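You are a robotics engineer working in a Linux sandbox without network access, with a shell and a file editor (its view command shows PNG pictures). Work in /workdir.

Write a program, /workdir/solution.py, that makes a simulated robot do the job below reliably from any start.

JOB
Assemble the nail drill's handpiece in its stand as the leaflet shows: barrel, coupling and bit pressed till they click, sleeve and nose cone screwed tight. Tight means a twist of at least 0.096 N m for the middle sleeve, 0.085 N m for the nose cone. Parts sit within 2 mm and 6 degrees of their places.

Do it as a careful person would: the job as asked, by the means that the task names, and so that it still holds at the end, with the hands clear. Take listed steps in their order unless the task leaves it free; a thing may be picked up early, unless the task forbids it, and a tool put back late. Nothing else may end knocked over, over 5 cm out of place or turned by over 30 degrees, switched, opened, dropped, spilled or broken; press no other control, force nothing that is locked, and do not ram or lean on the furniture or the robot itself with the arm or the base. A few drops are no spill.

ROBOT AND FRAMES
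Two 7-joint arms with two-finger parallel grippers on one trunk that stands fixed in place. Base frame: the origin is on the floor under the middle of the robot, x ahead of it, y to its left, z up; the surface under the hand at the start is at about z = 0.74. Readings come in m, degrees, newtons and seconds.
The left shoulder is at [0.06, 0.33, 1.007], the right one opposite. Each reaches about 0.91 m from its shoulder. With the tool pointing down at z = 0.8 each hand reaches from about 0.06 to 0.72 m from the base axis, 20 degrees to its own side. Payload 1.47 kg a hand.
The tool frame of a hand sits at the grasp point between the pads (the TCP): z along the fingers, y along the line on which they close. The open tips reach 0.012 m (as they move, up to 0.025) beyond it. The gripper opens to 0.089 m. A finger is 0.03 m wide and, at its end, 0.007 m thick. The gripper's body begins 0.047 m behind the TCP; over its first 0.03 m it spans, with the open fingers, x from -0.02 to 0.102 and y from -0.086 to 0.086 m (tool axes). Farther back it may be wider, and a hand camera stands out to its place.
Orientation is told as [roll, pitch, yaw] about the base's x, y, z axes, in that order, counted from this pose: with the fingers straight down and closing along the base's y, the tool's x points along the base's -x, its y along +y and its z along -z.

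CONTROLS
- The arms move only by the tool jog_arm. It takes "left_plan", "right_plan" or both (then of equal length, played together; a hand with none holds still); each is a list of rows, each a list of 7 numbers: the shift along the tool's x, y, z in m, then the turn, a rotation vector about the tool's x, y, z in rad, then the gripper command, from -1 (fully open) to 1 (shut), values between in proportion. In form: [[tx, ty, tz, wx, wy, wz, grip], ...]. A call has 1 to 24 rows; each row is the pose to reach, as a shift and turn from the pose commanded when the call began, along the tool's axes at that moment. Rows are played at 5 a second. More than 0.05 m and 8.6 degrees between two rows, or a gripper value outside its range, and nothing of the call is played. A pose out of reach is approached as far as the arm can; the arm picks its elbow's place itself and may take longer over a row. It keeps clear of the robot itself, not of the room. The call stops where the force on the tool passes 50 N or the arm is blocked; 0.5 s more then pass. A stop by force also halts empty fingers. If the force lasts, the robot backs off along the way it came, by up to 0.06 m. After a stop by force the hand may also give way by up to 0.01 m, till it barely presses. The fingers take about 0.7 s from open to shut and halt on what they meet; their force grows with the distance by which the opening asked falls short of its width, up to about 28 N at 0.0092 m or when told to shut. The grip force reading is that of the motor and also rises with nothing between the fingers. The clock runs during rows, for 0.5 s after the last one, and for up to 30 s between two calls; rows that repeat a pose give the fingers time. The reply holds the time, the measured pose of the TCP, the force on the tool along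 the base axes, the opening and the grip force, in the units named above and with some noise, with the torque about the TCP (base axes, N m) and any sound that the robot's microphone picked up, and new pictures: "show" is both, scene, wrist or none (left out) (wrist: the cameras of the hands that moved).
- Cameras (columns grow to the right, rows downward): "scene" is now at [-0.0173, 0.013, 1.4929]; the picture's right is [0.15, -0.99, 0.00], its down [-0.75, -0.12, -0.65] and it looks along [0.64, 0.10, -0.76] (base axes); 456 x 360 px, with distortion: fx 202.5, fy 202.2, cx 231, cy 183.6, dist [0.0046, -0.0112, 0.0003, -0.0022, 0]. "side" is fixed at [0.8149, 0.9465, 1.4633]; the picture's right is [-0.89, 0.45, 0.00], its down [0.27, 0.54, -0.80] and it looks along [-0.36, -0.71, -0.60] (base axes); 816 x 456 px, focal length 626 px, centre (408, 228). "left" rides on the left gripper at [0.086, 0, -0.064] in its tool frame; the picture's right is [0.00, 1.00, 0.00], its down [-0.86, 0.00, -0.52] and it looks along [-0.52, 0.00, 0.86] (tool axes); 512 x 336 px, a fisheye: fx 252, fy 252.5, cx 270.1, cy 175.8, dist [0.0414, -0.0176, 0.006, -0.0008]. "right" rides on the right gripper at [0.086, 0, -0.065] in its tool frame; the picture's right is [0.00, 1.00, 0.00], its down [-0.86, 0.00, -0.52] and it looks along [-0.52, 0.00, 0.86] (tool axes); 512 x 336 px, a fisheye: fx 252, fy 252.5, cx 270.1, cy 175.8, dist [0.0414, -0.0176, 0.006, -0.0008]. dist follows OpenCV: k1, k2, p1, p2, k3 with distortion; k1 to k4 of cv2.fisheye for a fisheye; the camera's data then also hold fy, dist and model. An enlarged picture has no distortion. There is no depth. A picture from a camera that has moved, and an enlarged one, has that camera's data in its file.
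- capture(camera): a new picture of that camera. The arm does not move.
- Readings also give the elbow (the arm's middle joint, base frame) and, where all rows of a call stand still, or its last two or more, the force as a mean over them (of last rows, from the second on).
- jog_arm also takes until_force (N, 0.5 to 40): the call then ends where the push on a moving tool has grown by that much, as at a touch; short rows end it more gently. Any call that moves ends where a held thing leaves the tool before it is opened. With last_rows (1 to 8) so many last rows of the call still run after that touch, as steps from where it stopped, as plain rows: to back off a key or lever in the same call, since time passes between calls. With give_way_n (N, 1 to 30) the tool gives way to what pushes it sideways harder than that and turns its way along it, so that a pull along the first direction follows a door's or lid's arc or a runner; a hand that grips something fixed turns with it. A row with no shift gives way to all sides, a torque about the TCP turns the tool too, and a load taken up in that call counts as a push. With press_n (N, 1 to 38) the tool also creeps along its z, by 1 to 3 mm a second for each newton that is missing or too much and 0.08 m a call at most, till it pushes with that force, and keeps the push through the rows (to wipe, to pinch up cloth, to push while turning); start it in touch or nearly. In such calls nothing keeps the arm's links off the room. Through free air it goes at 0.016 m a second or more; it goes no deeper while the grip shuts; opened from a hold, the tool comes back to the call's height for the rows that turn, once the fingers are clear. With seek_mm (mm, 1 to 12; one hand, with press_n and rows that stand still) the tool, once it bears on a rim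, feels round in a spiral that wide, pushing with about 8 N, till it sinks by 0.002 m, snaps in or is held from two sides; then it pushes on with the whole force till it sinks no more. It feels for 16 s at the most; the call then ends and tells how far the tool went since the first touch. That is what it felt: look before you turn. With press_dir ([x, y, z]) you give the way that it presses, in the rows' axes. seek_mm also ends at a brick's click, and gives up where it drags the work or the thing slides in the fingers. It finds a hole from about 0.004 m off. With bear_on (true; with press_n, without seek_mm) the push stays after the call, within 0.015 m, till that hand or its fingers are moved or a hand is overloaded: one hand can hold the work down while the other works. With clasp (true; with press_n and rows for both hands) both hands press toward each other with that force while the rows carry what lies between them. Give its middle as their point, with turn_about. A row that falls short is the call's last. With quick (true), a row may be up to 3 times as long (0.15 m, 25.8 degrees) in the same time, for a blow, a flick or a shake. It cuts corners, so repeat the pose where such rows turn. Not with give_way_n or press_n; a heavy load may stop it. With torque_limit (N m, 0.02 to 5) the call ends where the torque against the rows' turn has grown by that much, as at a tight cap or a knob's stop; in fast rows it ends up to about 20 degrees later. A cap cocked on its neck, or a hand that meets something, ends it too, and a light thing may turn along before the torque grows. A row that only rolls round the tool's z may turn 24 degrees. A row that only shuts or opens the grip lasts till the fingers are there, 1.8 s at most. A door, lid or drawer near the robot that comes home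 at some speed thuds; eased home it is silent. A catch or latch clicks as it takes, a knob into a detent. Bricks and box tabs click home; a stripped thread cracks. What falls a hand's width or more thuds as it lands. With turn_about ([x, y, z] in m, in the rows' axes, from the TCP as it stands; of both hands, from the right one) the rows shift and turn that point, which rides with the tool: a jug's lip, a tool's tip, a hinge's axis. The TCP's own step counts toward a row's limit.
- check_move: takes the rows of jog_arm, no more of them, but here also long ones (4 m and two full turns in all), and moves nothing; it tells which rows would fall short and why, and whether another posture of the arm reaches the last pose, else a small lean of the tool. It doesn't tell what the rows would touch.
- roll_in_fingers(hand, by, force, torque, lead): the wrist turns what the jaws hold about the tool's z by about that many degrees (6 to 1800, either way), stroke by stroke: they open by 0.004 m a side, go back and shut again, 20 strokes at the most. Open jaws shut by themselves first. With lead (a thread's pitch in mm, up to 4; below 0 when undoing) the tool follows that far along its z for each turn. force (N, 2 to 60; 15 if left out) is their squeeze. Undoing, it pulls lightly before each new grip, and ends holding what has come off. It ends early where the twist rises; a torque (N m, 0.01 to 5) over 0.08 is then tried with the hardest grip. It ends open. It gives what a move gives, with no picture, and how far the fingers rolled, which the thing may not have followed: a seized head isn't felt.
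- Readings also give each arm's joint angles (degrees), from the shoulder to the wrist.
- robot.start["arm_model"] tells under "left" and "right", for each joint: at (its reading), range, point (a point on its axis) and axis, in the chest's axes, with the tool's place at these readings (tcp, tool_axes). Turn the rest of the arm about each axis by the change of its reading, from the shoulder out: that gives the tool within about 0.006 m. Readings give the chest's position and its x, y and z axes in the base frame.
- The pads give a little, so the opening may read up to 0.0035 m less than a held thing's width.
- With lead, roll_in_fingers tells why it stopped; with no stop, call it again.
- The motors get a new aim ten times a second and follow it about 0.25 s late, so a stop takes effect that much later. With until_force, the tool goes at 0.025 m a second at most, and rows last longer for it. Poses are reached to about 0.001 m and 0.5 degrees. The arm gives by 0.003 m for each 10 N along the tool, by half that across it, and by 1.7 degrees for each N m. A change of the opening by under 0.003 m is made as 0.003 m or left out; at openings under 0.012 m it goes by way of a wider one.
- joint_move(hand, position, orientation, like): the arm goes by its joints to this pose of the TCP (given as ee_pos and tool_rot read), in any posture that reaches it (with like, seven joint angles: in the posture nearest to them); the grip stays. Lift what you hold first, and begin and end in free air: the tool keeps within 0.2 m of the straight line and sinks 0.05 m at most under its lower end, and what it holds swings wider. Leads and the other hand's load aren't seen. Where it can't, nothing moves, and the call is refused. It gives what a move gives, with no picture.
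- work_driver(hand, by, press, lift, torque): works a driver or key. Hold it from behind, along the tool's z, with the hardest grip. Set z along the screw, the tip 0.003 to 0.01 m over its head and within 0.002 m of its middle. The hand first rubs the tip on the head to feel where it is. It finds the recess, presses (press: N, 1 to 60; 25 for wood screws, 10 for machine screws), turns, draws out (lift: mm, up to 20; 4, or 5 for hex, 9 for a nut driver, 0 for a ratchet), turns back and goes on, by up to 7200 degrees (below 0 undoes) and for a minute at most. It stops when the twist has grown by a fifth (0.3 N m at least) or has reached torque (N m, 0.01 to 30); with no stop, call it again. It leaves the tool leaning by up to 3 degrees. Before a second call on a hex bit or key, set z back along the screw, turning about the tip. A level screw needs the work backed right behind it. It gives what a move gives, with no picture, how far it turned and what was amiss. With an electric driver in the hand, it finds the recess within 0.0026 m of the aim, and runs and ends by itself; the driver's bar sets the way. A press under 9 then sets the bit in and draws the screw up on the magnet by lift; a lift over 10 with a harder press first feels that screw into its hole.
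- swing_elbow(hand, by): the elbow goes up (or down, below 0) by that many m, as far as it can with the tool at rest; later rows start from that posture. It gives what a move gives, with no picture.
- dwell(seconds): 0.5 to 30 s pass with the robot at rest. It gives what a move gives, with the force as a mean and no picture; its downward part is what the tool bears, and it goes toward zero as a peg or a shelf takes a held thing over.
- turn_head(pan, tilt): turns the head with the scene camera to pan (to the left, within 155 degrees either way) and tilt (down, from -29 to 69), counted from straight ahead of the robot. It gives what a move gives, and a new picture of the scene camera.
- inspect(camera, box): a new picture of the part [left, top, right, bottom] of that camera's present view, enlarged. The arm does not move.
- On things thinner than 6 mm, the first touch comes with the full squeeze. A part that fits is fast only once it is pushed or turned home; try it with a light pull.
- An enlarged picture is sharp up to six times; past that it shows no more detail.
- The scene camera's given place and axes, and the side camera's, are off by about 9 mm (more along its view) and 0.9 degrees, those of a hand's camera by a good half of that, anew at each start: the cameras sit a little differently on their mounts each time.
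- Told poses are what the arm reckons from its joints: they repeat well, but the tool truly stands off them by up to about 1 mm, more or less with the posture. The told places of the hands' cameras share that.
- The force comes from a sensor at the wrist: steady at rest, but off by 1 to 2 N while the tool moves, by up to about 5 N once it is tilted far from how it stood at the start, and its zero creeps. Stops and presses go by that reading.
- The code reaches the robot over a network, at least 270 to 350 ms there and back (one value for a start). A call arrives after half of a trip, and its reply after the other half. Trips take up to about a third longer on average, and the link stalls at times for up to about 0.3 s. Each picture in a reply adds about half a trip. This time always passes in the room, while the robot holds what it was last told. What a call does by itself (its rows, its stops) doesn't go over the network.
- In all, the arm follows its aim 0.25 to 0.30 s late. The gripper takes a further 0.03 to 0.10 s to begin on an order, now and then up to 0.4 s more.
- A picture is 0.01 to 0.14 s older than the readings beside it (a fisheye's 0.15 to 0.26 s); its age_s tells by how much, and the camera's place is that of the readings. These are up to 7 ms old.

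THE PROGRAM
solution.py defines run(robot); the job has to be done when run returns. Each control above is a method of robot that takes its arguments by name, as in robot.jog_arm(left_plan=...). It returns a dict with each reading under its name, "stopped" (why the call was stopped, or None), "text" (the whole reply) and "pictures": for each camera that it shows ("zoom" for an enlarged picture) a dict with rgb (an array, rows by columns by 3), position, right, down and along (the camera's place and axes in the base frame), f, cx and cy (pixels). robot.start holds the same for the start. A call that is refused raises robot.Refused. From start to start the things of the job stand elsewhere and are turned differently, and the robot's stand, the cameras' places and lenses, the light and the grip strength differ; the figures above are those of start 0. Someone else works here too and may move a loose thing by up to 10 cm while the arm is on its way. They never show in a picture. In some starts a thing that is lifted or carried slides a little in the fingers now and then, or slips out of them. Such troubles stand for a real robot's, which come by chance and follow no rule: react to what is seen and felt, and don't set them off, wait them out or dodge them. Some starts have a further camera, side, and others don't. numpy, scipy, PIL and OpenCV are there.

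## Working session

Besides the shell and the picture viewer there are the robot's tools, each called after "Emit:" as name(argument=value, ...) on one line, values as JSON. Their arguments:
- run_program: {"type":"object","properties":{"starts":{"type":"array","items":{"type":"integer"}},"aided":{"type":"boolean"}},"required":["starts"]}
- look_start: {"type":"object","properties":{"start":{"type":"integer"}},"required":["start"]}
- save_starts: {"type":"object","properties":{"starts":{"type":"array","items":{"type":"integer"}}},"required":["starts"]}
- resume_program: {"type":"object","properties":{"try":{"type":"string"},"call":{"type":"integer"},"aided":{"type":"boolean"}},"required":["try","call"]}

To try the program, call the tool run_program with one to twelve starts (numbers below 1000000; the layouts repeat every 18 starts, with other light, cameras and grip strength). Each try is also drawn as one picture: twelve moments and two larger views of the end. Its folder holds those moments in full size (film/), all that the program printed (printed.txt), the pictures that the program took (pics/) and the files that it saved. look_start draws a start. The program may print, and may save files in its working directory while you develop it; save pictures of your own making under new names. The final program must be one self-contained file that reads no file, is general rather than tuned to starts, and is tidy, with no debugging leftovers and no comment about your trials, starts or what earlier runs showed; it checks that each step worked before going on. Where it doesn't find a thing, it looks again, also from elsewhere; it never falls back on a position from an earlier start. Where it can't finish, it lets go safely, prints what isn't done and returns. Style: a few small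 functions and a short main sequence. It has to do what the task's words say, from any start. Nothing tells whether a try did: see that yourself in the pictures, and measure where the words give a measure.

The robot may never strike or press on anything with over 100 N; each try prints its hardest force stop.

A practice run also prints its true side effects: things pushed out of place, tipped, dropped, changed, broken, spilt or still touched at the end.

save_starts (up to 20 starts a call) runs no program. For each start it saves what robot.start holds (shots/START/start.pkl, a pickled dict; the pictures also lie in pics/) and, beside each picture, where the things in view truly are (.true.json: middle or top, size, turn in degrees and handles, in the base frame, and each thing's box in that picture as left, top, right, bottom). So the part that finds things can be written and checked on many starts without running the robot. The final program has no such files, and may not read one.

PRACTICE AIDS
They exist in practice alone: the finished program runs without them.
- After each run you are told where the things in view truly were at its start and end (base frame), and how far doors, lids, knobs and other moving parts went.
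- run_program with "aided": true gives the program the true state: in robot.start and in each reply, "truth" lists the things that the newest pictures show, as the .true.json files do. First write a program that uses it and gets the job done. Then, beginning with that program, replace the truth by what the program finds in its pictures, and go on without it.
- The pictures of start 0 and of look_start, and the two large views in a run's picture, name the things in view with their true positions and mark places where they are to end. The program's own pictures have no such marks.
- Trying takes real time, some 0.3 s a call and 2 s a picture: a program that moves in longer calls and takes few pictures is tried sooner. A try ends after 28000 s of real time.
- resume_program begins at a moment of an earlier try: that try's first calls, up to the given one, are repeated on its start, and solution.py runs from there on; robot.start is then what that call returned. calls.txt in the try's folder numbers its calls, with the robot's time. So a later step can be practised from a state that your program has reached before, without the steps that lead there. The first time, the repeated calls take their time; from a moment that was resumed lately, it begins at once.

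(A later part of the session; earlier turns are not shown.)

Emit:
run_program(starts=[1,3], aided=true)

```text
start 1: the program ran to its end; ended at 1915 s after 921 calls; force stops 0; side effects: none; picture: runs/016_start1/film.png
truly, at the start (base frame, m): handpiece stand middle [0.663, -0.071, 0.772], turned 0.0 degrees; drill motor middle [0.687, 0.243, 0.774], turned 158.0 degrees; ball bearing middle [0.652, -0.153, 0.76], turned -90.0 degrees; chuck spindle middle [0.652, -0.218, 0.777], turned -90.0 degrees; lock ring middle [0.52, -0.078, 0.758], turned -144.0 degrees; handpiece barrel middle [0.638, 0.285, 0.753], turned 66.0 degrees; shaft coupling middle [0.73, 0.013, 0.746], turned 35.0 degrees; middle sleeve middle [0.609, 0.057, 0.763], turned -47.0 degrees; nose cone middle [0.435, -0.159, 0.751], turned -82.0 degrees; carbide barrel bit middle [0.566, -0.253, 0.769], turned -90.0 degrees; handpiece lesson board middle [0.603, -0.053, 0.755], turned -90.0 degrees
truly, at the end (base frame, m): handpiece stand middle [0.663, -0.071, 0.772], turned 0.0 degrees; drill motor middle [0.663, -0.071, 0.813], turned 108.0 degrees; ball bearing middle [0.664, -0.07, 0.886], turned 161.0 degrees; chuck spindle middle [0.664, -0.07, 0.879], turned -67.0 degrees; lock ring middle [0.664, -0.07, 0.868], turned 16.0 degrees; handpiece barrel middle [0.663, -0.071, 0.797], turned 96.0 degrees; shaft coupling middle [0.663, -0.071, 0.848], turned -106.0 degrees; middle sleeve middle [0.664, -0.071, 0.852], turned -127.0 degrees; nose cone middle [0.664, -0.07, 0.892], turned -98.0 degrees; carbide barrel bit middle [0.664, -0.07, 0.914], turned 92.0 degrees; pink t-shirt middle [0.699, -0.467, 0.784], its own corners (two of the hem, then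 the upper outer ends) [[0.605, -0.475, 0.743], [0.709, -0.449, 0.742], [0.618, -0.596, 0.752], [0.63, -0.408, 0.741]], the middle of its top edge [0.809, -0.499, 0.745], 12% lying open
Trouble: the barrel is not where it was.
Trouble: the fingers missed the coupling.
Trouble: the bearing does not go in.
Trouble: the bearing does not go in.
Trouble: the bearing does not go in.
Trouble: the bearing does not go in.
Trouble: the bearing does not go in.
The handpiece is assembled.

start 3: the program ran to its end; ended at 3794 s after 1729 calls; force stops 0; side effects: none; picture: runs/016_start3/film.png
truly, at the start (base frame, m): handpiece stand middle [0.596, 0.09, 0.772], turned -17.0 degrees; drill motor middle [0.667, 0.329, 0.783], turned 143.0 degrees; ball bearing middle [0.642, -0.05, 0.76], turned -90.0 degrees; chuck spindle middle [0.642, -0.115, 0.777], turned -90.0 degrees; lock ring middle [0.583, -0.238, 0.754], turned 37.0 degrees; handpiece barrel middle [0.544, 0.398, 0.753], turned 150.0 degrees; shaft coupling middle [0.601, 0.273, 0.755], turned 90.0 degrees; middle sleeve middle [0.737, 0.113, 0.753], turned 14.0 degrees; nose cone middle [0.674, -0.182, 0.763], turned 34.0 degrees; carbide barrel bit middle [0.556, -0.15, 0.769], turned -90.0 degrees; handpiece lesson board middle [0.592, 0.05, 0.755], turned -90.0 degrees; pink t-shirt middle [0.699, -0.367, 0.784], its own corners (two of the hem, then the upper outer ends) [[0.605, -0.375, 0.743], [0.709, -0.349, 0.742], [0.618, -0.496, 0.752], [0.63, -0.308, 0.741]], the middle of its top edge [0.809, -0.399, 0.745], 12% lying open
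truly, at the end (base frame, m): handpiece stand middle [0.598, 0.089, 0.772], turned -17.0 degrees; drill motor middle [0.599, 0.089, 0.813], turned 90.0 degrees; ball bearing middle [0.599, 0.088, 0.886], turned 94.0 degrees; chuck spindle middle [0.599, 0.088, 0.88], turned -120.0 degrees; lock ring middle [0.6, 0.088, 0.868], turned -147.0 degrees; handpiece barrel middle [0.598, 0.089, 0.797], turned 100.0 degrees; shaft coupling middle [0.599, 0.088, 0.848], turned 121.0 degrees; middle sleeve middle [0.599, 0.088, 0.852], turned -72.0 degrees; nose cone middle [0.599, 0.088, 0.892], turned 70.0 degrees; carbide barrel bit middle [0.599, 0.088, 0.915], turned -112.0 degrees; pink t-shirt middle [0.699, -0.367, 0.784], its own corners (two of the hem, then the upper outer ends) [[0.605, -0.375, 0.743], [0.709, -0.349, 0.742], [0.618, -0.496, 0.752], [0.63, -0.308, 0.741]], the middle of its top edge [0.809, -0.399, 0.745], 12% lying open
Trouble: the barrel is not home.
Trouble: the barrel is not home.
Trouble: the coupling does not go in.
Trouble: the coupling could not be fetched.
Trouble: the coupling does not go in.
Trouble: the coupling could not be fetched.
Trouble: the coupling does not go in.
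Trouble: the bearing does not go in.
Trouble: the bearing could not be fetched.
Trouble: the bearing does not go in.
Trouble: the bearing is not home.
Trouble: the bearing is not home.
Trouble: the bearing is not home.
Trouble: the bearing is not home.
The handpiece is assembled.
```

```bash
cd /workdir; cut -c1-190 runs/016_start1/out.txt | sed -n '/checkpoint.*searched/,$p' | grep -v "plan \|register" | head -230
```

```text
 317 == checkpoint 116 searched t 286.3
 319   grasp left 0.035 [[-0.03, 0.866, -0.5], [0.001, -0.018, 0.054]] direct
 330   last look 0.0279 [-0.3876, -0.3163, 0.0377] 1.4375
 330 TROUBLE the barrel is not where it was
 330    truth barrel [0.602, 0.362, 0.753] yaw 53.0 tilt 90 [0.735, 0.771]
 339   examine left [0.6383, 0.2849, 0.7543] nose cone 0.095
 345   survey [0.6383, 0.2849, 0.7543] [0.55, 0.41, 0.17, 0.17, 0.15, 0.14]
 354   examine left [0.6212, 0.3465, 0.7573] barrel 0.4473
 364     #133 found barrel 0.49 alt 0.21 flip 0.25 err 1.7 tilt 89/90 [0.603, 0.361, 0.751] [0.79, -0.61, 0.0]
 365   grasp left 0.035 [[-0.178, -0.923, -0.342], [0.004, 0.021, 0.052]] direct
 370   last look 0.5668 [0.026, 0.1384, -1.0035] 0.1788
 374   at grasp [0.2167, 0.0775, -0.4746] [0.1, -0.4, 0.4] None
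 376   closed 0.0259 28.5 [0.6, -0.5, 1.0]
 381   lifted 0.0256 [0.2, -0.3, -0.3]
 409   held [-0.8531, 2.045, -0.7137] tilt 0.2753 score [0.43, 0.42, 0.43] off [-0.6653, 2.1065]
 415   held [0.0529, -0.0259, 0.1963] tilt 0.3469 score [0.45, 0.45, 0.45] off [0.0877, 0.9807]
 425   #154 jog_arm stopped in row 16 (left hand): the force on the tool changed by as much as was asked; the commanded pose now lies on the row's line, as far along as the tool got
 425   lowered to 31.5505 [0.6, -0.5, 1.2]
 438   pushed to 23.5663 [-2.1, 1.0, 18.7]
 444   measured [0.0364, 0.5336, 23.6159] tilt 2.6296 0.4683
 444    truth barrel [0.663, -0.072, 0.806] yaw 98.0 tilt 3 [0.775, 0.836]
 444    truth stand [0.663, -0.071, 0.772] yaw 0.0 tilt 0 [0.749, 0.795]
 462   over right [0.99, -2.3455, -0.0004] 0.3278 23.7
 469   #172 jog_arm stopped in row 9 (right hand): the force on the tool changed by as much as was asked; the commanded pose now lies on the row's line, as far along as the tool got
 469     press 1.2137 [-1.2, 0.4, 0.7]
 471     press 1.1137 [-1.6, 0.2, 1.8]
 473     press 1.0137 [-2.8, -0.3, 4.7]
 475     press 1.0137 [-3.3, -0.4, 6.4]
 477     press 1.0137 [-3.7, 0.2, 7.6]
 480     press 1.0137 [-1.8, 0.5, 8.0]
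 482     press 0.9137 [-4.4, -0.2, 11.1]
 484     press 0.9137 [-3.8, -0.5, 12.0]
 486     press 0.9137 [-4.1, -0.6, 13.3]
 488     press 0.9137 [-4.5, -0.6, 14.4]
 491     press 0.6137 [-5.7, -0.8, 16.9]
 493     press 0.5137 [-6.2, -0.5, 18.2]
 495     press 0.5137 [-4.6, -0.3, 18.8]
 497     press 0.2137 [-5.5, -0.4, 20.0]
 499     press 0.2137 [-5.7, 0.1, 21.4]
 501   #187 jog_arm heard: snap
 501     press -7.8863 [-5.7, 0.9, 14.6]
 510   measured [0.0793, -0.1308, 14.9765] tilt 0.141 0.4541
 510    truth barrel [0.663, -0.072, 0.797] yaw 98.0 tilt 1 [0.767, 0.827]
 510    truth stand [0.663, -0.071, 0.772] yaw 0.0 tilt 0 [0.749, 0.795]
 510 == checkpoint 192 done barrel t 425.9
 512   grasp left 0.028 [[0.214, -0.146, -0.966], [-0.004, 0.003, 0.075]] direct
 526   last look 0.5003 [0.1266, -0.4979, -0.9283] 1.0548
 531   at grasp [0.3079, -0.2361, 0.0893] [0.2, -0.3, 0.7] None
 533   closed 0.0189 27.8 [0.1, -0.5, 0.9]
 537   lifted 0.0189 [0.0, -0.4, -0.3]
 552   held [-0.6943, 2.1268, 1.0682] tilt 0.3793 score [0.48, 0.48, 0.48] off [-0.1364, 3.0674]
 557   held [-0.0059, -0.2194, 0.0083] tilt 0.3633 score [0.45, 0.45, 0.45] off [-0.1422, -0.552]
 575   lowered to 27.1991 [-0.4, 0.7, 5.6]
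 582   measured [0.2278, 0.7041, 25.8494] tilt 0.6634 0.3436
 582    truth motor [0.663, -0.071, 0.814] yaw 111.0 tilt 0 [0.779, 0.848]
 582    truth stand [0.663, -0.071, 0.772] yaw 0.0 tilt 0 [0.749, 0.795]
 582 == checkpoint 218 done motor t 477.4
 584   grasp right 0.021 [[0.156, -0.988, 0.0], [-0.003, 0.022, 0.021]] staged
 602   last look 0.6921 [-0.8723, 0.1018, -0.3993] 0.625
 606   at grasp [-0.3202, 1.2786, -2.4901] [-2.9, 0.8, 3.1] None
 606   closed 0.0208 0.0 [-2.9, 0.8, 3.1]
 609 TROUBLE the fingers missed the coupling
 609    truth coupling [0.73, 0.013, 0.746] yaw 35.0 tilt 90 [0.739, 0.753]
 624   examine left [0.7304, 0.0137, 0.7543] coupling 0.5881
 635     #240 found coupling 0.64 alt 0.17 flip 0.55 err 1.7 tilt 89/90 [0.73, 0.012, 0.745] [0.58, -0.82, 0.0]
 637   grasp right 0.021 [[0.163, -0.987, 0.0], [-0.004, 0.022, 0.021]] staged
 655   last look 0.6966 [-0.1775, 1.4919, 0.06] 0.0433
 659   at grasp [0.6024, 0.1863, -1.3212] [-2.8, 0.7, 2.4] None
 661   closed 0.0122 28.3 [-1.7, 2.4, 2.3]
 668   lifted 0.0122 [-1.3, 0.7, -0.8]
 683   #255 jog_arm stopped in row 22 (right hand): the force on the tool changed by as much as was asked; the commanded pose now lies on the row's line, as far along as the tool got
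 683   put down [0.5643, 0.4402, 0.3916] [-1.1, 1.1, 0.2]
 697   examine left [0.445, 0.0082, 0.7543] coupling 0.6871
 706     #266 found coupling 0.56 alt 0.10 flip 0.48 err 3.2 tilt 90/90 [0.45, 0.007, 0.743] [-0.5, -0.87, -0.0]
 707   grasp left 0.021 [[-0.034, -0.999, 0.0], [0.001, 0.022, 0.021]] direct
 712   last look 0.683 [-0.9172, -1.6999, -1.0027] 0.239
 716   at grasp [0.0914, -0.4354, 0.037] [0.1, -0.5, 1.0] None
 718   closed 0.0115 28.1 [0.3, -0.5, 1.0]
 724   lifted 0.0115 [0.0, -0.6, 0.6]
 759   held [-0.8321, 0.3442, -2.5614] tilt 0.8212 score [0.39, 0.39, 0.39] off [-1.4468, 0.5516]
 766   held [0.0054, 0.0815, 0.0407] tilt 0.4533 score [0.44, 0.44, 0.44] off [-0.2123, 0.6777]
 775   lowered to 91.4797 [-0.6, -0.1, 7.5]
 783   pushed to 89.8039 [-0.3, -0.1, 16.5]
 789   measured [0.424, 0.0663, 92.7804] tilt 1.9765 0.4878
 789    truth coupling [0.664, -0.072, 0.853] yaw -103.0 tilt 1 [0.844, 0.862]
 789    truth stand [0.663, -0.071, 0.772] yaw 0.0 tilt 0 [0.749, 0.795]
 808   over right [0.5945, -0.5221, -1.1208] 0.3927 -6.2
 816   #304 jog_arm stopped in row 10 (right hand): the force on the tool changed by as much as was asked; the commanded pose now lies on the row's line, as far along as the tool got
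 816     press 0.9696 [-0.5, 0.7, 0.7]
 818     press 0.8696 [-1.0, 0.9, 1.6]
 821     press 0.8696 [-1.7, 0.5, 4.5]
 824     press 0.7696 [-1.0, 0.5, 5.7]
 827     press 1.0696 [-1.8, 0.2, 6.8]
 830     press 1.0696 [-2.1, -0.1, 8.1]
 832     press 0.9696 [-3.1, -0.5, 10.2]
 835     press 0.7696 [-3.5, -0.7, 11.6]
 838     press 0.6696 [-3.0, -0.8, 12.6]
 840     press 0.5696 [-3.0, -0.3, 13.9]
 843     press 0.4696 [-3.7, -1.3, 16.2]
 846     press 0.3696 [-4.2, -0.9, 17.3]
 848     press 0.1696 [-4.5, -0.9, 18.4]
 851     press -0.0304 [-4.2, -1.0, 19.6]
 853     press -0.1304 [-4.6, -1.5, 20.6]
 856     press -0.2304 [-5.1, -1.5, 21.7]
 858     press -0.4304 [-5.1, -1.6, 22.8]
 861     press -0.9304 [-6.3, -1.9, 25.0]
 864     press -0.9304 [-5.8, -2.2, 26.5]
 866   #323 jog_arm heard: snap
 866     press -5.1304 [-5.8, -1.5, 23.3]
 876   measured [-0.0969, 0.9567, 87.2899] tilt 1.6278 0.5117
 876    truth coupling [0.663, -0.071, 0.848] yaw -104.0 tilt 1 [0.839, 0.857]
 876    truth stand [0.663, -0.071, 0.772] yaw 0.0 tilt 0 [0.749, 0.795]
 876 == checkpoint 328 done coupling t 701.0
 878   grasp right 0.036 [[-0.804, -0.322, -0.5], [0.018, 0.007, 0.033]] direct
 885   last look 0.4638 [0.6715, 1.3364, -0.2422] 0.3564
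 889   at grasp [0.3448, 1.1837, -0.302] [-1.2, 0.2, -0.6] None
 892   closed 0.0262 27.7 [-0.8, 0.1, -0.4]
 899   lifted 0.0262 [-0.9, 0.4, -1.2]
 920   held [-1.1745, -0.8719, -0.5232] tilt 0.7732 score [0.38, 0.38, 0.38] off [-0.9885, -1.0021]
 925   held [-0.711, 0.3262, -0.0661] tilt 0.7103 score [0.39, 0.39, 0.39] off [-0.3475, 0.9158]
 938   #350 jog_arm stopped in row 5 (right hand): the force on the tool changed by as much as was asked; the commanded pose now lies on the row's line, as far along as the tool got
 938   lowered to 70.2804 [-0.6, 0.0, -1.6]
 943   measured [1.8878, -1.6911, 70.5765] tilt 1.3703 0.5134
 943    truth middle sleeve [0.664, -0.071, 0.856] yaw -130.0 tilt 0 [0.823, 0.889]
 943    truth stand [0.664, -0.071, 0.772] yaw 0.0 tilt 0 [0.749, 0.795]
 959   over right [0.6578, 0.2504, -0.7662] 0.4082 -6.0
1060   #367 roll_in_fingers fingers rolled: 900.0 | strokes: 6
1060     rolled [0.7615, -0.0387, -2.448] [-0.9, 0.8, -0.3]
1137   #368 roll_in_fingers fingers rolled: 489.0 | strokes: 5 | stopped: the twist at the wrist rose to the torque asked for
1137     rolled [-1.1385, -0.3387, -3.248] [-1.2, 0.6, -0.4]
1142   measured [0.0013, 0.3426, 66.991] tilt 0.7999 0.5329
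1142    truth middle sleeve [0.662, -0.071, 0.852] yaw -126.0 tilt 1 [0.819, 0.885]
1142    truth stand [0.664, -0.071, 0.772] yaw 0.0 tilt 0 [0.749, 0.795]
1142 == checkpoint 372 done middle sleeve t 878.2
1143   grasp right 0.023 [[-0.0, 0.0, -1.0], [0.0, 0.0, 0.028]] direct
1147   last look 0.5576 [0.4275, 0.5946, 0.3895] 0.3025
1152   at grasp [0.1854, -0.0567, 0.181] [-1.0, 0.6, -0.2] None
1154   closed 0.0141 27.6 [-1.0, 0.7, -0.2]
1159   lifted 0.0141 [-1.0, 0.6, -0.7]
1170   held [0.8007, 0.2035, 0.458] tilt 1.2905 score [0.55, 0.55, 0.55] off [-0.0739, -0.7478]
1175   held [-0.2053, -0.4292, -0.9273] tilt 0.1075 score [0.58, 0.58, 0.58] off [0.057, -0.2173]
1178   lowered to 132.365 [-1.3, 0.3, 5.3]
1184   held [0.2949, -0.0901, 0.0474] tilt 0.5985 score [0.52, 0.52, 0.52] off [-0.3584, 0.0831]
1189   held [1.0048, 0.0255, 1.7781] tilt 0.1953 score [0.62, 0.62, 0.62] off [0.6116, 0.6133]
1193   held [-0.6363, -0.037, -1.6944] tilt 0.2453 score [0.59, 0.59, 0.59] off [-0.0628, -0.6585]
1197   held [-0.1119, -0.632, 0.088] tilt 0.1982 score [0.6, 0.6, 0.6] off [-0.2488, -0.025]
1200   lowered to 132.2879 [-0.9, 0.4, 5.4]
1206   held [0.4909, 0.8272, -0.3302] tilt 0.0922 score [0.52, 0.52, 0.52] off [-0.3232, 0.1368]
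1212   held [0.3653, 0.2446, 0.8707] tilt 0.0676 score [0.6, 0.6, 0.6] off [-0.093, 0.5166]
1217   lowered to 133.4351 [-1.5, 0.3, 6.0]
1223   held [0.1246, -0.0257, -0.8245] tilt 0.9836 score [0.54, 0.54, 0.54] off [-0.3762, -0.6504]
1228   held [0.838, -0.2622, 1.2413] tilt 0.671 score [0.59, 0.59, 0.59] off [-0.3155, 0.2811]
1232   held [-0.4587, -0.4474, -0.9476] tilt 0.133 score [0.59, 0.59, 0.59] off [-0.2422, -0.0007]
1236   lowered to 133.5012 [-0.9, 0.6, 6.0]
1239 TROUBLE the bearing does not go in
1239    truth bearing [0.659, -0.072, 0.888] yaw -82.0 tilt 0 [0.884, 0.892]
1254   #426 jog_arm stopped in row 21 (right hand): the force on the tool changed by as much as was asked; the commanded pose now lies on the row's line, as far along as the tool got
1254   put down [-0.823, 0.405, 5.3572] [-1.3, 0.6, 0.2]
1266   examine right [0.6525, -0.152, 0.7633] bearing 0.3181
1274     #438 found bearing 0.41 alt 0.13 flip 0.37 err 1.6 tilt 90/90 [0.645, -0.145, 0.755] [-0.92, 0.39, -0.0]
1276   grasp right 0.023 [[0.168, 0.986, 0.0], [-0.004, -0.022, -0.008]] staged
1284   last look 0.4655 [0.0285, -0.035, -0.1232] 0.7255
1288   at grasp [0.2116, -0.1698, -0.3353] [-1.1, 0.5, -0.5] None
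1290   closed 0.0134 28.1 [-2.3, -2.5, 0.1]
1296   lifted 0.0134 [-1.1, 0.6, -0.9]
1307   put down [0.3049, -0.5339, -2.1372] [-1.0, 1.1, -0.5]
1319   examine left [0.4446, 0.0073, 0.7543] bearing 0.4421
1326     #463 found bearing 0.51 alt 0.07 flip 0.48 err 1.9 tilt 90/90 [0.444, 0.007, 0.745] [0.87, 0.49, -0.0]
1327   grasp left 0.023 [[-0.546, -0.838, 0.0], [0.011, 0.018, 0.018]] direct
1333   last look 0.5228 [0.7696, 0.184, -0.3819] 0.5243
1336   at grasp [0.1527, -0.3182, -0.0135] [0.1, -0.8, 0.9] None
1337   closed 0.0141 27.4 [0.1, -0.4, 1.3]
1341   lifted 0.0141 [0.0, -0.7, 0.8]
1358   held [2.1388, 1.1899, -0.9793] tilt 0.4481 score [0.51, 0.51, 0.51] off [1.6855, 1.427]
1362   held [-2.6603, -1.4517, 0.7841] tilt 0.2531 score [0.5, 0.54, 0.5] off [-1.9644, -2.2277]
1365   held [1.9287, 1.7703, -0.8421] tilt 0.2366 score [0.54, 0.54, 0.54] off [1.3497, 1.8421]
1369   held [0.157, -0.3598, -0.1289] tilt 0.4143 score [0.54, 0.54, 0.54] off [0.4067, 0.4823]
1373   lowered to 132.5351 [-0.2, 0.0, 7.2]
1378   held [-0.8183, -0.3544, 0.4516] tilt 0.7452 score [0.51, 0.51, 0.51] off [-0.8311, -0.3315]
1382   held [0.7473, -0.2311, -0.1964] tilt 0.3006 score [0.51, 0.51, 0.51] off [0.1692, -0.183]
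1386   lowered to 132.5329 [-0.1, 0.0, 6.3]
1393   held [-0.3261, -0.2456, 0.8655] tilt 0.4717 score [0.51, 0.51, 0.51] off [-0.2465, 0.2893]
1398   held [-0.2135, 0.0907, -0.2831] tilt 0.2932 score [0.5, 0.5, 0.5] off [0.2428, 0.3333]
1403   #503 jog_arm stopped in row 8 (left hand): the force on the tool changed by as much as was asked; the commanded pose now lies on the row's line, as far along as the tool got
1403   lowered to 132.9894 [0.4, -0.7, 1.9]
1408   held [0.0883, -0.2551, -0.7225] tilt 0.0639 score [0.54, 0.54, 0.54] off [-0.2131, -0.2989]
1412   held [-0.3861, 0.1734, -0.0545] tilt 0.1572 score [0.55, 0.55, 0.55] off [-0.474, -0.3007]
1416   lowered to 132.4485 [-0.2, 0.4, 7.0]
1418 TROUBLE the bearing does not go in
1418    truth bearing [0.662, -0.071, 0.889] yaw 154.0 tilt 179 [0.885, 0.893]
1434   #516 jog_arm stopped in row 21 (left hand): the force on the tool changed by as much as was asked; the commanded pose now lies on the row's line, as far along as the tool got
1434   put down [0.2211, 0.0911, -0.0577] [0.1, -0.7, 1.1]
1445   examine left [0.4449, 0.0078, 0.7543] bearing 0.4345
1451     #525 found bearing 0.51 alt 0.08 flip 0.48 err 1.8 tilt 89/90 [0.446, 0.007, 0.745] [0.87, 0.5, 0.0]
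1452   grasp left 0.023 [[-0.04, -0.999, 0.0], [0.001, 0.021, 0.018]] direct
1457   last look 0.4407 [-0.2861, -0.3699, -0.3216] 0.8
1461   at grasp [0.3397, 0.3463, 0.3079] [0.4, -0.5, 1.1] None
1463   closed 0.0141 27.5 [0.6, -0.9, 1.1]
1466   lifted 0.0141 [0.0, -0.6, 0.7]
1484   held [0.7768, 0.9587, -0.3463] tilt 0.813 score [0.35, 0.35, 0.35] off [-0.4546, 0.4014]
1488   held [0.0361, -0.0407, 0.479] tilt 0.5591 score [0.47, 0.47, 0.47] off [0.5642, -0.8083]
1491   lowered to 132.4281 [-0.9, -0.2, 5.8]
1497   held [0.395, 0.0844, -0.3885] tilt 1.149 score [0.4, 0.15, 0.15] off [-0.4101, 0.574]
1501   held [-0.3532, 0.1475, -0.0646] tilt 2.1312 score [0.42, 0.42, 0.42] off [0.2896, 0.6687]
1506   lowered to 132.2495 [-0.4, 0.3, 6.6]
1512   held [0.3409, -0.6481, 0.385] tilt 1.0099 score [0.44, 0.13, 0.14] off [-0.2616, -0.5891]
1516   held [-0.4767, -0.4209, 0.3599] tilt 1.6702 score [0.43, 0.43, 0.43] off [-0.8456, 0.3515]
1520   lowered to 133.0224 [0.2, -0.5, 6.6]
1525   held [0.6973, -0.0196, -0.6564] tilt 1.3944 score [0.32, 0.18, 0.18] off [0.3851, 0.1319]
1530   held [-0.7127, 0.1335, -0.5506] tilt 1.3066 score [0.42, 0.42, 0.42] off [-0.7578, 0.856]
1534   lowered to 132.3473 [-0.2, -0.5, 6.4]
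1537 TROUBLE the bearing does not go in
1537    truth bearing [0.662, -0.07, 0.889] yaw 137.0 tilt 179 [0.885, 0.893]
1555   #572 jog_arm stopped in row 22 (left hand): the force on the tool changed by as much as was asked; the commanded pose now lies on the row's line, as far along as the tool got
1555   put down [-0.5299, -0.6124, -0.5642] [0.3, -0.7, 1.4]
1569   scene 0.342 0.4018 0.4412
1575   calib left 0 70 [0.6641, -0.0719, 0.7511] 0.4838
1579   calib left 90 45 [0.6639, -0.0645, 0.7474] 0.6236
1583   calib left 20 42 [0.6641, -0.0711, 0.7518] 0.7056
1588   calib left 60 28 [0.6645, -0.0707, 0.7524] 0.7606
1595   calib left 0 21 [0.6632, -0.0708, 0.7518] 0.7226
1595   calibrated [-0.0052, 0.0053, -0.0, 0.002, -0.0037, -0.006, 0.6637, -0.0711, 0.7518] 0.8636
1608   calib right 0 70 [0.6641, -0.0703, 0.7519] 0.4418
1610   calib right 90 45 [0.6641, -0.0751, 0.7532] 0.6129
1617   calib right 20 42 [0.6614, -0.0699, 0.7545] 0.622
1623   calib right 60 28 [0.6635, -0.0709, 0.7525] 0.7064
1631   calib right 0 21 [0.6628, -0.07, 0.7528] 0.7206
1631   calibrated [-0.0036, -0.0014, 0.0032, 0.0081, -0.0061, 0.0061, 0.6634, -0.0704, 0.7521] 0.4716
1646   examine left [0.4452, 0.0068, 0.7543] bearing 0.4417
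1653     #626 found bearing 0.47 alt 0.07 flip 0.44 err 0.7 tilt 90/90 [0.447, 0.007, 0.746] [0.87, 0.49, -0.0]
```

View /workdir/runs/016_start1/film.png

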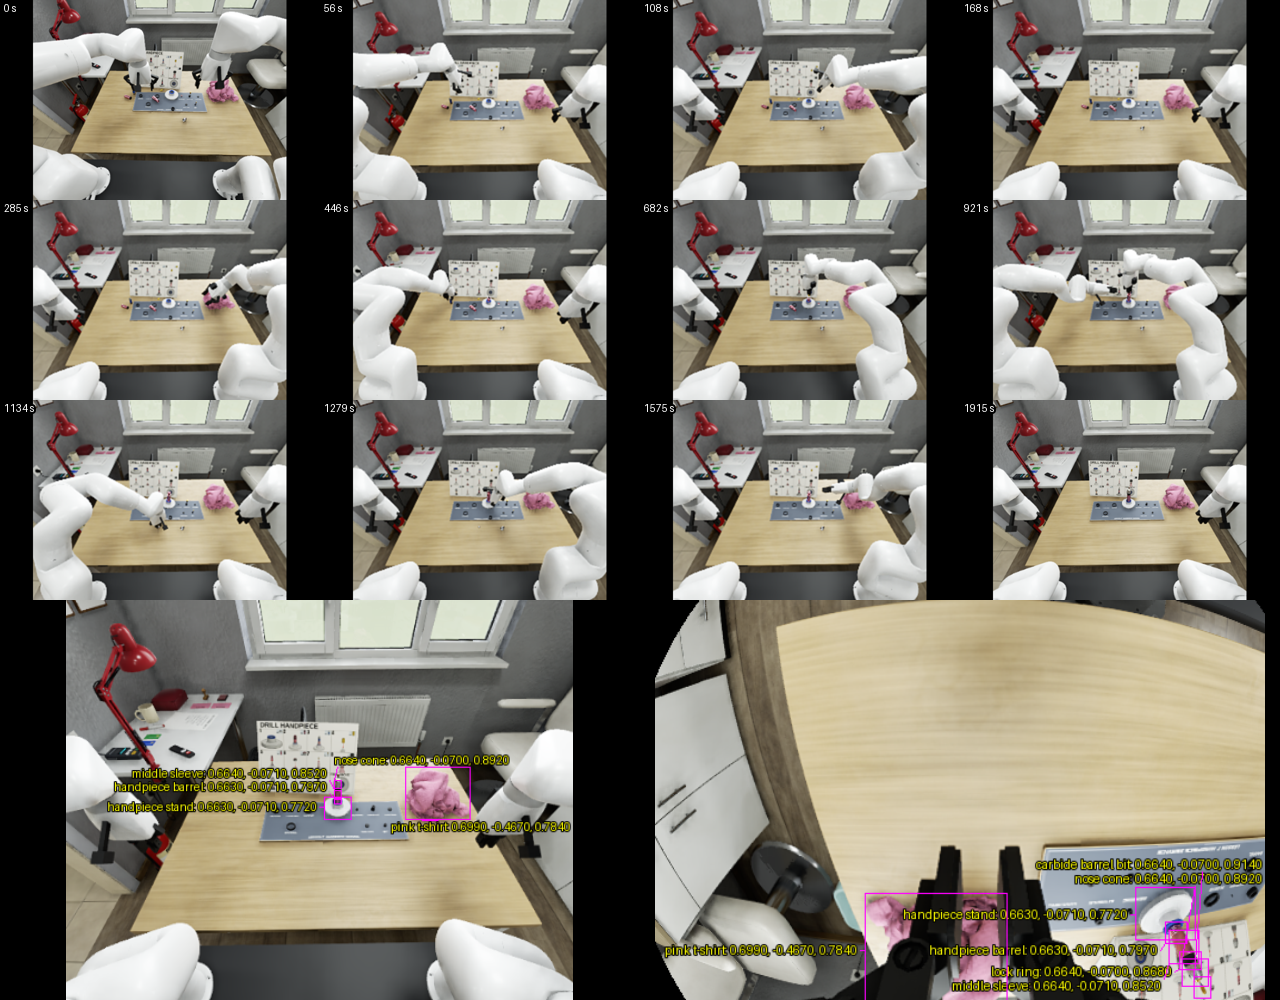

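```bash
cd /workdir; cut -c1-150 runs/016_start1/out.txt | sed -n '/^1653/,$p' | grep -v "plan \|register\|calib\|truth stand" | awk '/lowered|TROUBLE|truth|checkpoint|measured|rolled|press|pushed|grasp|over|heard|last look|found|closed/' | sed 's/jog_arm stopped in row/STOP/; s/(.* hand): the force.*//' | tail -95
```

```text
1653     #626 found bearing 0.47 alt 0.07 flip 0.44 err 0.7 tilt 90/90 [0.447, 0.007, 0.746] [0.87, 0.49, -0.0]
1653   grasp left 0.023 [[-0.546, -0.838, 0.0], [0.011, 0.018, 0.018]] direct
1659   last look 0.53 [0.4453, 0.0236, -0.4816] 0.6298
1663   at grasp [0.2721, 0.0583, 0.3841] [0.0, -0.7, 1.4] None
1665   closed 0.0141 28.2 [-0.5, -0.1, 3.3]
1701   lowered to 134.7087 [0.5, -0.7, 2.2]
1715   lowered to 133.6856 [0.6, -0.4, 1.8]
1734   lowered to 132.2681 [-0.1, -0.1, 6.5]
1748   lowered to 133.3916 [-0.1, 0.1, 7.1]
1751 TROUBLE the bearing does not go in
1751    truth bearing [0.663, -0.07, 0.889] yaw 153.0 tilt 179 [0.885, 0.893]
1792     #685 found bearing 0.46 alt 0.08 flip 0.44 err 0.3 tilt 89/90 [0.446, 0.007, 0.747] [0.86, 0.51, 0.0]
1793   grasp left 0.023 [[-0.039, -0.999, 0.0], [0.001, 0.021, 0.018]] direct
1798   last look 0.5214 [0.3353, 0.1901, -0.4742] 0.2772
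1803   at grasp [0.2635, -0.1867, 0.3812] [0.4, -0.6, 1.5] None
1804   closed 0.0141 28.4 [0.0, -0.7, 1.3]
1846   lowered to 135.4886 [0.6, -0.3, 2.4]
1860   lowered to 133.6806 [0.4, -0.7, 2.0]
1875   lowered to 134.472 [0.5, -0.9, 2.9]
1888   lowered to 133.7054 [-0.1, 0.0, 7.7]
1891 TROUBLE the bearing does not go in
1891    truth bearing [0.662, -0.071, 0.889] yaw 153.0 tilt 180 [0.885, 0.893]
1927     #747 found bearing 0.48 alt 0.07 flip 0.44 err 1.3 tilt 90/90 [0.446, 0.006, 0.746] [0.87, 0.5, -0.0]
1928   grasp left 0.023 [[-0.039, -0.999, 0.0], [0.001, 0.022, 0.018]] direct
1934   last look 0.5242 [0.7027, -0.0087, -0.4854] 0.6465
1938   at grasp [0.7461, 0.212, -0.3902] [0.3, -0.6, 1.7] None
1939   closed 0.0141 27.5 [0.0, -0.7, 1.6]
1979   lowered to 135.0076 [0.6, -0.7, 2.5]
1993   lowered to 134.3885 [1.0, -0.7, 8.2]
2007   lowered to 131.4633 [-0.4, -0.7, 6.4]
2013   measured [0.554, -0.0722, 130.0508] tilt 0.4753 0.4478
2013    truth bearing [0.663, -0.071, 0.886] yaw 158.0 tilt 180 [0.882, 0.89]
2013 == checkpoint 787 done bearing t 1562.3
2015   grasp right 0.02 [[0.246, 0.08, -0.966], [-0.005, -0.002, 0.067]] direct
2030   last look 0.5716 [0.4744, 0.513, 0.0077] 0.8703
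2034   at grasp [-0.466, -1.0343, 0.2021] [-0.6, 0.5, -1.2] None
2037   closed 0.0102 28.5 [-0.6, 0.0, -0.8]
2082   lowered to 99.8386 [-0.8, 0.2, 1.1]
2086   measured [-0.5046, 0.8009, 99.8559] tilt 0.5454 0.5365
2086    truth spindle [0.663, -0.071, 0.88] yaw -66.0 tilt 0 [0.852, 0.908]
2086 == checkpoint 815 done spindle t 1616.6
2090   grasp right 0.034 [[-0.188, -0.178, -0.966], [0.002, 0.002, 0.032]] direct
2100   last look 0.5426 [0.0198, -0.0693, -0.0163] 0.669
2104   at grasp [0.0338, 0.1622, -0.1313] [-0.6, 0.9, -0.8] None
2107   closed 0.0243 27.6 [-0.6, 1.2, -0.6]
2155   lowered to 106.937 [-0.5, 0.6, 0.5]
2160   measured [0.5434, -0.1498, 106.5813] tilt 0.6883 0.5439
2160    truth lock ring [0.663, -0.07, 0.868] yaw 16.0 tilt 0 [0.859, 0.877]
2160 == checkpoint 842 done lock ring t 1671.0
2161   grasp right 0.034 [[-0.079, -0.862, -0.5], [0.002, 0.019, 0.014]] direct
2176   last look 0.4229 [-0.1767, -0.1058, -0.3989] 0.8551
2180   at grasp [-0.223, -0.0051, -0.6662] [-0.3, -0.3, -0.9] None
2182   closed 0.025 28.2 [-0.2, -0.2, -0.5]
2242   lowered to 129.0278 [-0.2, -0.5, -1.6]
2247   measured [0.1914, -0.2685, 128.6991] tilt 0.3991 0.4781
2247    truth nose cone [0.664, -0.071, 0.896] yaw -105.0 tilt 0 [0.881, 0.91]
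2263   over right [-0.1569, 0.6618, 0.4761] 0.2895 -5.8
2396   #883 roll_in_fingers fingers rolled: 900.0 | strokes: 6
2396     rolled [-0.5341, -0.0679, -1.9519] [-0.8, 0.8, -1.0]
2506   #884 roll_in_fingers fingers rolled: 479.0 | strokes: 5 | stopped: the twist at the wrist rose to the torque asked for
2506     rolled [-0.1341, -0.4679, -3.6519] [-0.8, 0.9, -1.2]
2515   measured [0.1909, 0.2514, 125.0222] tilt 0.4977 0.3937
2515    truth nose cone [0.663, -0.07, 0.892] yaw -98.0 tilt 0 [0.877, 0.906]
2515 == checkpoint 891 done nose cone t 1858.1
2518   grasp right 0.0154 [[-0.472, -0.166, -0.866], [0.01, 0.004, 0.045]] direct
2527   last look 0.5746 [-0.4108, -0.2891, 0.0027] 3.0297
2531   at grasp [-0.4178, -0.3339, 0.1377] [-0.7, 1.0, -0.9] None
2534   closed 0.0064 27.3 [-0.4, 0.4, -1.2]
2589   lowered to 145.2091 [-1.5, -0.6, 5.5]
2603   #914 jog_arm heard: snap
2603   pushed to 140.7358 [-1.7, -0.1, 11.1]
2613   measured [1.0517, -0.5879, 141.1526] tilt 4.202 0.4577
2613    truth bit [0.664, -0.07, 0.914] yaw 92.0 tilt 1 [0.894, 0.934]
2613 == checkpoint 917 done bit t 1907.1
```

```bash
cd /workdir; cut -c1-140 runs/016_start3/out.txt | sed -n '/checkpoint.*searched/,$p' | grep -v "plan \|register\|calib\|truth stand\|  press \|held\|lifted\|examine\|at grasp\|closed\|survey" | sed 's/jog_arm stopped in row/STOP/; s/(.* hand): the force.*//' | head -120
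```

```text
 387 == checkpoint 134 searched t 360.8
 388   grasp left 0.035 [[-0.025, 0.866, -0.5], [0.001, -0.018, 0.054]] direct
 400   last look 0.4981 [-0.1148, -0.5375, -0.2894] 0.0436
 419   !refused joint_move was refused: it found no way there; nothing moved
 460   #158 STOP 10 
 460   lowered to 39.8224 [0.0, -0.3, -1.0]
 486   #165 STOP 14 
 486   lowered to 32.7009 [0.1, -0.3, -0.9]
 500   #166 STOP 24 
 500   pushed to 23.8977 [3.5, -1.5, -0.7]
 505   measured [-0.2081, 0.2495, 23.7401] tilt 2.0748 0.4008
 505    truth barrel [0.597, 0.09, 0.806] yaw 105.0 tilt 2 [0.775, 0.837]
 523   over left [1.3477, -1.6853, 0.0209] 0.3 -4.2
 530   #183 STOP 8 
 594   measured [-0.3629, -0.359, 23.3796] tilt 0.6223 0.4452
 594    truth barrel [0.597, 0.09, 0.806] yaw 105.0 tilt 0 [0.776, 0.836]
 594 TROUBLE the barrel is not home
 594    truth barrel [0.597, 0.09, 0.806] yaw 105.0 tilt 0 [0.776, 0.836]
 607   over left [0.9947, -0.785, -0.0014] 0.416 -4.0
 615   #218 STOP 9 
 677   measured [-0.0435, -0.4536, 16.9038] tilt 0.6565 0.4129
 677    truth barrel [0.597, 0.089, 0.799] yaw 105.0 tilt 1 [0.769, 0.83]
 677 TROUBLE the barrel is not home
 677    truth barrel [0.597, 0.089, 0.799] yaw 105.0 tilt 1 [0.769, 0.83]
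 692   over left [1.5329, -1.1272, 0.2637] 0.4127 -4.5
 698   #254 STOP 9 
 728   #265 jog_arm heard: snap
 735   measured [-0.1366, -0.5166, 14.3754] tilt 0.3474 0.4075
 735    truth barrel [0.598, 0.089, 0.797] yaw 104.0 tilt 0 [0.767, 0.827]
 735 == checkpoint 269 done barrel t 580.9
 738   grasp left 0.028 [[-0.0, 0.0, -1.0], [0.0, 0.0, 0.074]] direct
 744   last look 0.4929 [1.517, -0.106, -0.921] 1.0328
 792   lowered to 27.9826 [-1.7, 1.1, 4.9]
 800   measured [0.5661, 0.2581, 25.8132] tilt 0.4522 0.3867
 800    truth motor [0.598, 0.089, 0.814] yaw 100.0 tilt 0 [0.779, 0.848]
 800 == checkpoint 292 done motor t 627.0
 802   grasp left 0.021 [[-0.432, 0.902, 0.0], [0.01, -0.02, 0.021]] direct
 813   last look 0.6156 [1.7587, -0.8078, -0.5304] 0.3473
 895   #322 STOP 10 
 895   lowered to 93.0303 [0.2, 0.0, 0.3]
 927   #332 STOP 9 
 927   lowered to 95.312 [0.0, 0.1, 0.8]
 949   #339 STOP 9 
 949   lowered to 94.4237 [0.1, -0.1, -0.2]
 971   #346 STOP 9 
 971   lowered to 94.9183 [0.1, 0.2, 0.5]
 975 TROUBLE the coupling does not go in
 975    truth coupling [0.594, 0.091, 0.863] yaw 153.0 tilt 0 [0.854, 0.872]
1024     #358 found nose cone 0.11 alt 0.13 flip 0.11 err 480.4 tilt 53/0 [0.619, 0.294, 0.776] [0.14, 0.79, 0.59]
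1055     #367 found nose cone 0.10 alt 0.10 flip 0.07 err 363.5 tilt 64/0 [0.497, 0.134, 0.772] [-0.9, 0.0, 0.43]
1075     #371 found spindle 0.15 alt 0.12 flip 0.14 err 339.4 tilt 92/0 [0.495, 0.189, 0.753] [-0.02, -1.0, -0.04]
1099     #377 found nose cone 0.08 alt 0.09 flip 0.07 err 499.0 tilt 83/0 [0.595, 0.31, 0.76] [-0.02, -0.99, 0.12]
1125     #383 found spindle 0.24 alt 0.09 flip 0.06 err 259.4 tilt 89/0 [0.619, 0.141, 0.754] [0.0, -1.0, 0.01]
1271     #418 found nose cone 0.12 alt 0.11 flip 0.09 err 518.8 tilt 100/0 [0.521, 0.313, 0.762] [-0.12, -0.98, -0.18]
1305     #426 found nose cone 0.09 alt 0.11 flip 0.08 err 285.6 tilt 92/0 [0.53, 0.063, 0.771] [-0.01, -1.0, -0.04]
1327     #430 found spindle 0.14 alt 0.07 flip 0.10 err 335.2 tilt 90/0 [0.499, 0.186, 0.758] [0.0, -1.0, -0.0]
1371     #439 found nose cone 0.10 alt 0.09 flip 0.07 err 245.6 tilt 65/0 [0.496, -0.015, 0.772] [-0.91, -0.02, 0.41]
1432     #452 found nose cone 0.12 alt 0.17 flip 0.10 err 462.6 tilt 4/0 [0.648, 0.279, 0.774] [0.06, -0.05, 1.0]
1512     #473 found nose cone 0.10 alt 0.10 flip 0.07 err 233.8 tilt 66/0 [0.496, -0.033, 0.772] [-0.91, -0.02, 0.4]
1548     #480 found nose cone 0.10 alt 0.11 flip 0.06 err 274.2 tilt 78/0 [0.529, 0.049, 0.777] [0.13, -0.97, 0.19]
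1588     #489 found bearing 0.12 alt 0.06 flip 0.08 err 80.2 tilt 105/0 [0.617, -0.127, 0.755] [0.96, 0.01, -0.26]
1643     #508 found spindle 0.10 alt 0.08 flip 0.10 err 438.8 tilt 90/0 [0.698, -0.55, 0.744] [-1.0, 0.0, -0.0]
1690     #519 found nose cone 0.08 alt 0.07 flip 0.06 err 375.7 tilt 65/0 [0.679, -0.559, 0.755] [0.0, -0.91, 0.41]
1700 TROUBLE the coupling could not be fetched
1700    truth coupling [0.341, 0.42, 0.978] yaw 90.0 tilt 90 [0.969, 0.986]
1726   #525 STOP 22 
1726   put down [-0.3269, -0.2864, -0.6175] [0.0, 0.0, -0.4]
1749     #533 found coupling 0.49 alt 0.13 flip 0.42 err 1.0 tilt 90/90 [0.602, 0.273, 0.755] [-1.0, 0.0, -0.01]
1751   grasp left 0.021 [[-0.017, 1.0, 0.0], [0.0, -0.022, 0.021]] direct
1759   last look 0.6203 [0.1827, -0.1225, -0.4505] 0.6091
1843   #560 STOP 10 
1843   lowered to 93.1349 [0.5, -0.2, 0.1]
1875   #570 STOP 8 
1875   lowered to 95.5462 [0.5, -0.1, 0.3]
1907   #580 STOP 9 
1907   lowered to 95.1051 [0.4, -0.3, -0.1]
1930   #587 STOP 8 
1930   lowered to 94.8222 [0.5, -0.4, -0.6]
1934 TROUBLE the coupling does not go in
1934    truth coupling [0.596, 0.092, 0.863] yaw 151.0 tilt 1 [0.854, 0.872]
1969   scene 0.406 0.4868 0.4197
2204     #651 found spindle 0.14 alt 0.08 flip 0.11 err 322.9 tilt 90/0 [0.499, 0.172, 0.758] [-0.0, -1.0, -0.0]
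2230     #657 found nose cone 0.08 alt 0.11 flip 0.08 err 493.1 tilt 82/0 [0.616, 0.307, 0.771] [-0.04, 0.99, 0.13]
2252     #661 found spindle 0.26 alt 0.09 flip 0.05 err 259.6 tilt 89/0 [0.619, 0.142, 0.755] [0.0, -1.0, 0.0]
2353     #682 found nose cone 0.18 alt 0.16 flip 0.15 err 288.4 tilt 97/0 [0.527, 0.064, 0.769] [-0.09, 0.99, -0.13]
2452     #703 found nose cone 0.08 alt 0.08 flip 0.07 err 438.6 tilt 123/0 [0.527, 0.23, 0.763] [0.83, 0.01, -0.55]
2475     #707 found nose cone 0.16 alt 0.14 flip 0.11 err 347.9 tilt 57/0 [0.49, 0.112, 0.768] [-0.85, 0.0, 0.53]
2533     #719 found spindle 0.26 alt 0.08 flip 0.04 err 260.0 tilt 90/0 [0.615, 0.141, 0.75] [0.0, -1.0, -0.01]
2568     #727 found nose cone 0.08 alt 0.05 flip 0.07 err 364.8 tilt 90/0 [0.637, 0.18, 0.772] [0.02, 1.0, -0.0]
2604     #736 found nose cone 0.08 alt 0.12 flip 0.06 err 474.9 tilt 99/0 [0.618, 0.288, 0.772] [0.26, -0.95, -0.16]
2674     #752 found spindle 0.22 alt 0.10 flip 0.19 err 195.5 tilt 89/0 [0.496, 0.008, 0.74] [-0.01, 1.0, 0.01]
2742     #768 found nose cone 0.10 alt 0.12 flip 0.05 err 262.8 tilt 65/0 [0.496, 0.009, 0.772] [-0.91, 0.03, 0.41]
2784     #775 found nose cone 0.09 alt 0.09 flip 0.09 err 275.1 tilt 82/0 [0.529, 0.05, 0.776] [0.09, -0.99, 0.14]
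2891     #801 found spindle 0.09 alt 0.08 flip 0.09 err 438.5 tilt 90/0 [0.696, -0.55, 0.744] [-1.0, 0.0, -0.0]
2924     #809 found bearing 0.07 alt 0.08 flip 0.05 err 522.3 tilt 124/0 [0.728, -0.566, 0.753] [0.0, -0.83, -0.56]
2964     #818 found spindle 0.09 alt 0.10 flip 0.09 err 443.0 tilt 89/0 [0.72, -0.551, 0.744] [1.0, -0.0, 0.01]
2973 TROUBLE the coupling could not be fetched
2973    truth coupling [0.341, 0.42, 0.978] yaw 90.0 tilt 90 [0.97, 0.986]
2997   put down [0.1682, 0.1892, -0.4547] [-1.2, -0.2, 2.9]
3019     #832 found coupling 0.51 alt 0.10 flip 0.44 err 1.1 tilt 90/90 [0.601, 0.272, 0.755] [-1.0, -0.03, -0.01]
3020   grasp left 0.021 [[-0.431, 0.885, -0.174], [0.01, -0.02, 0.02]] direct
3026   last look 0.6149 [0.0705, 0.3955, -0.0515] 0.2773
3087   #852 STOP 8 
3087   lowered to 95.2953 [0.3, -0.7, -0.4]
3110   #859 STOP 9 
3110   lowered to 95.2399 [0.2, -1.0, 0.7]
3134   #866 STOP 9 
3134   lowered to 95.0589 [0.4, -0.9, -0.3]
3159   #873 STOP 9 
3159   lowered to 94.4506 [-0.1, -0.7, -0.1]
3162 TROUBLE the coupling does not go in
3162    truth coupling [0.596, 0.089, 0.862] yaw 148.0 tilt 1 [0.853, 0.871]
3186   #879 STOP 22 
3186   put down [-0.1975, 0.2, -0.1368] [0.2, -0.5, -0.1]
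3208     #888 found coupling 0.48 alt 0.09 flip 0.40 err 0.8 tilt 90/90 [0.601, 0.272, 0.755] [-1.0, -0.03, -0.01]
3210   grasp left 0.021 [[-0.016, 1.0, 0.0], [0.0, -0.022, 0.021]] direct
3216   last look 0.6202 [0.549, 0.0684, -0.5038] 0.7703
3285   #909 STOP 9 
3285   lowered to 94.221 [0.3, -0.5, 0.6]
3307   #916 STOP 10 
```

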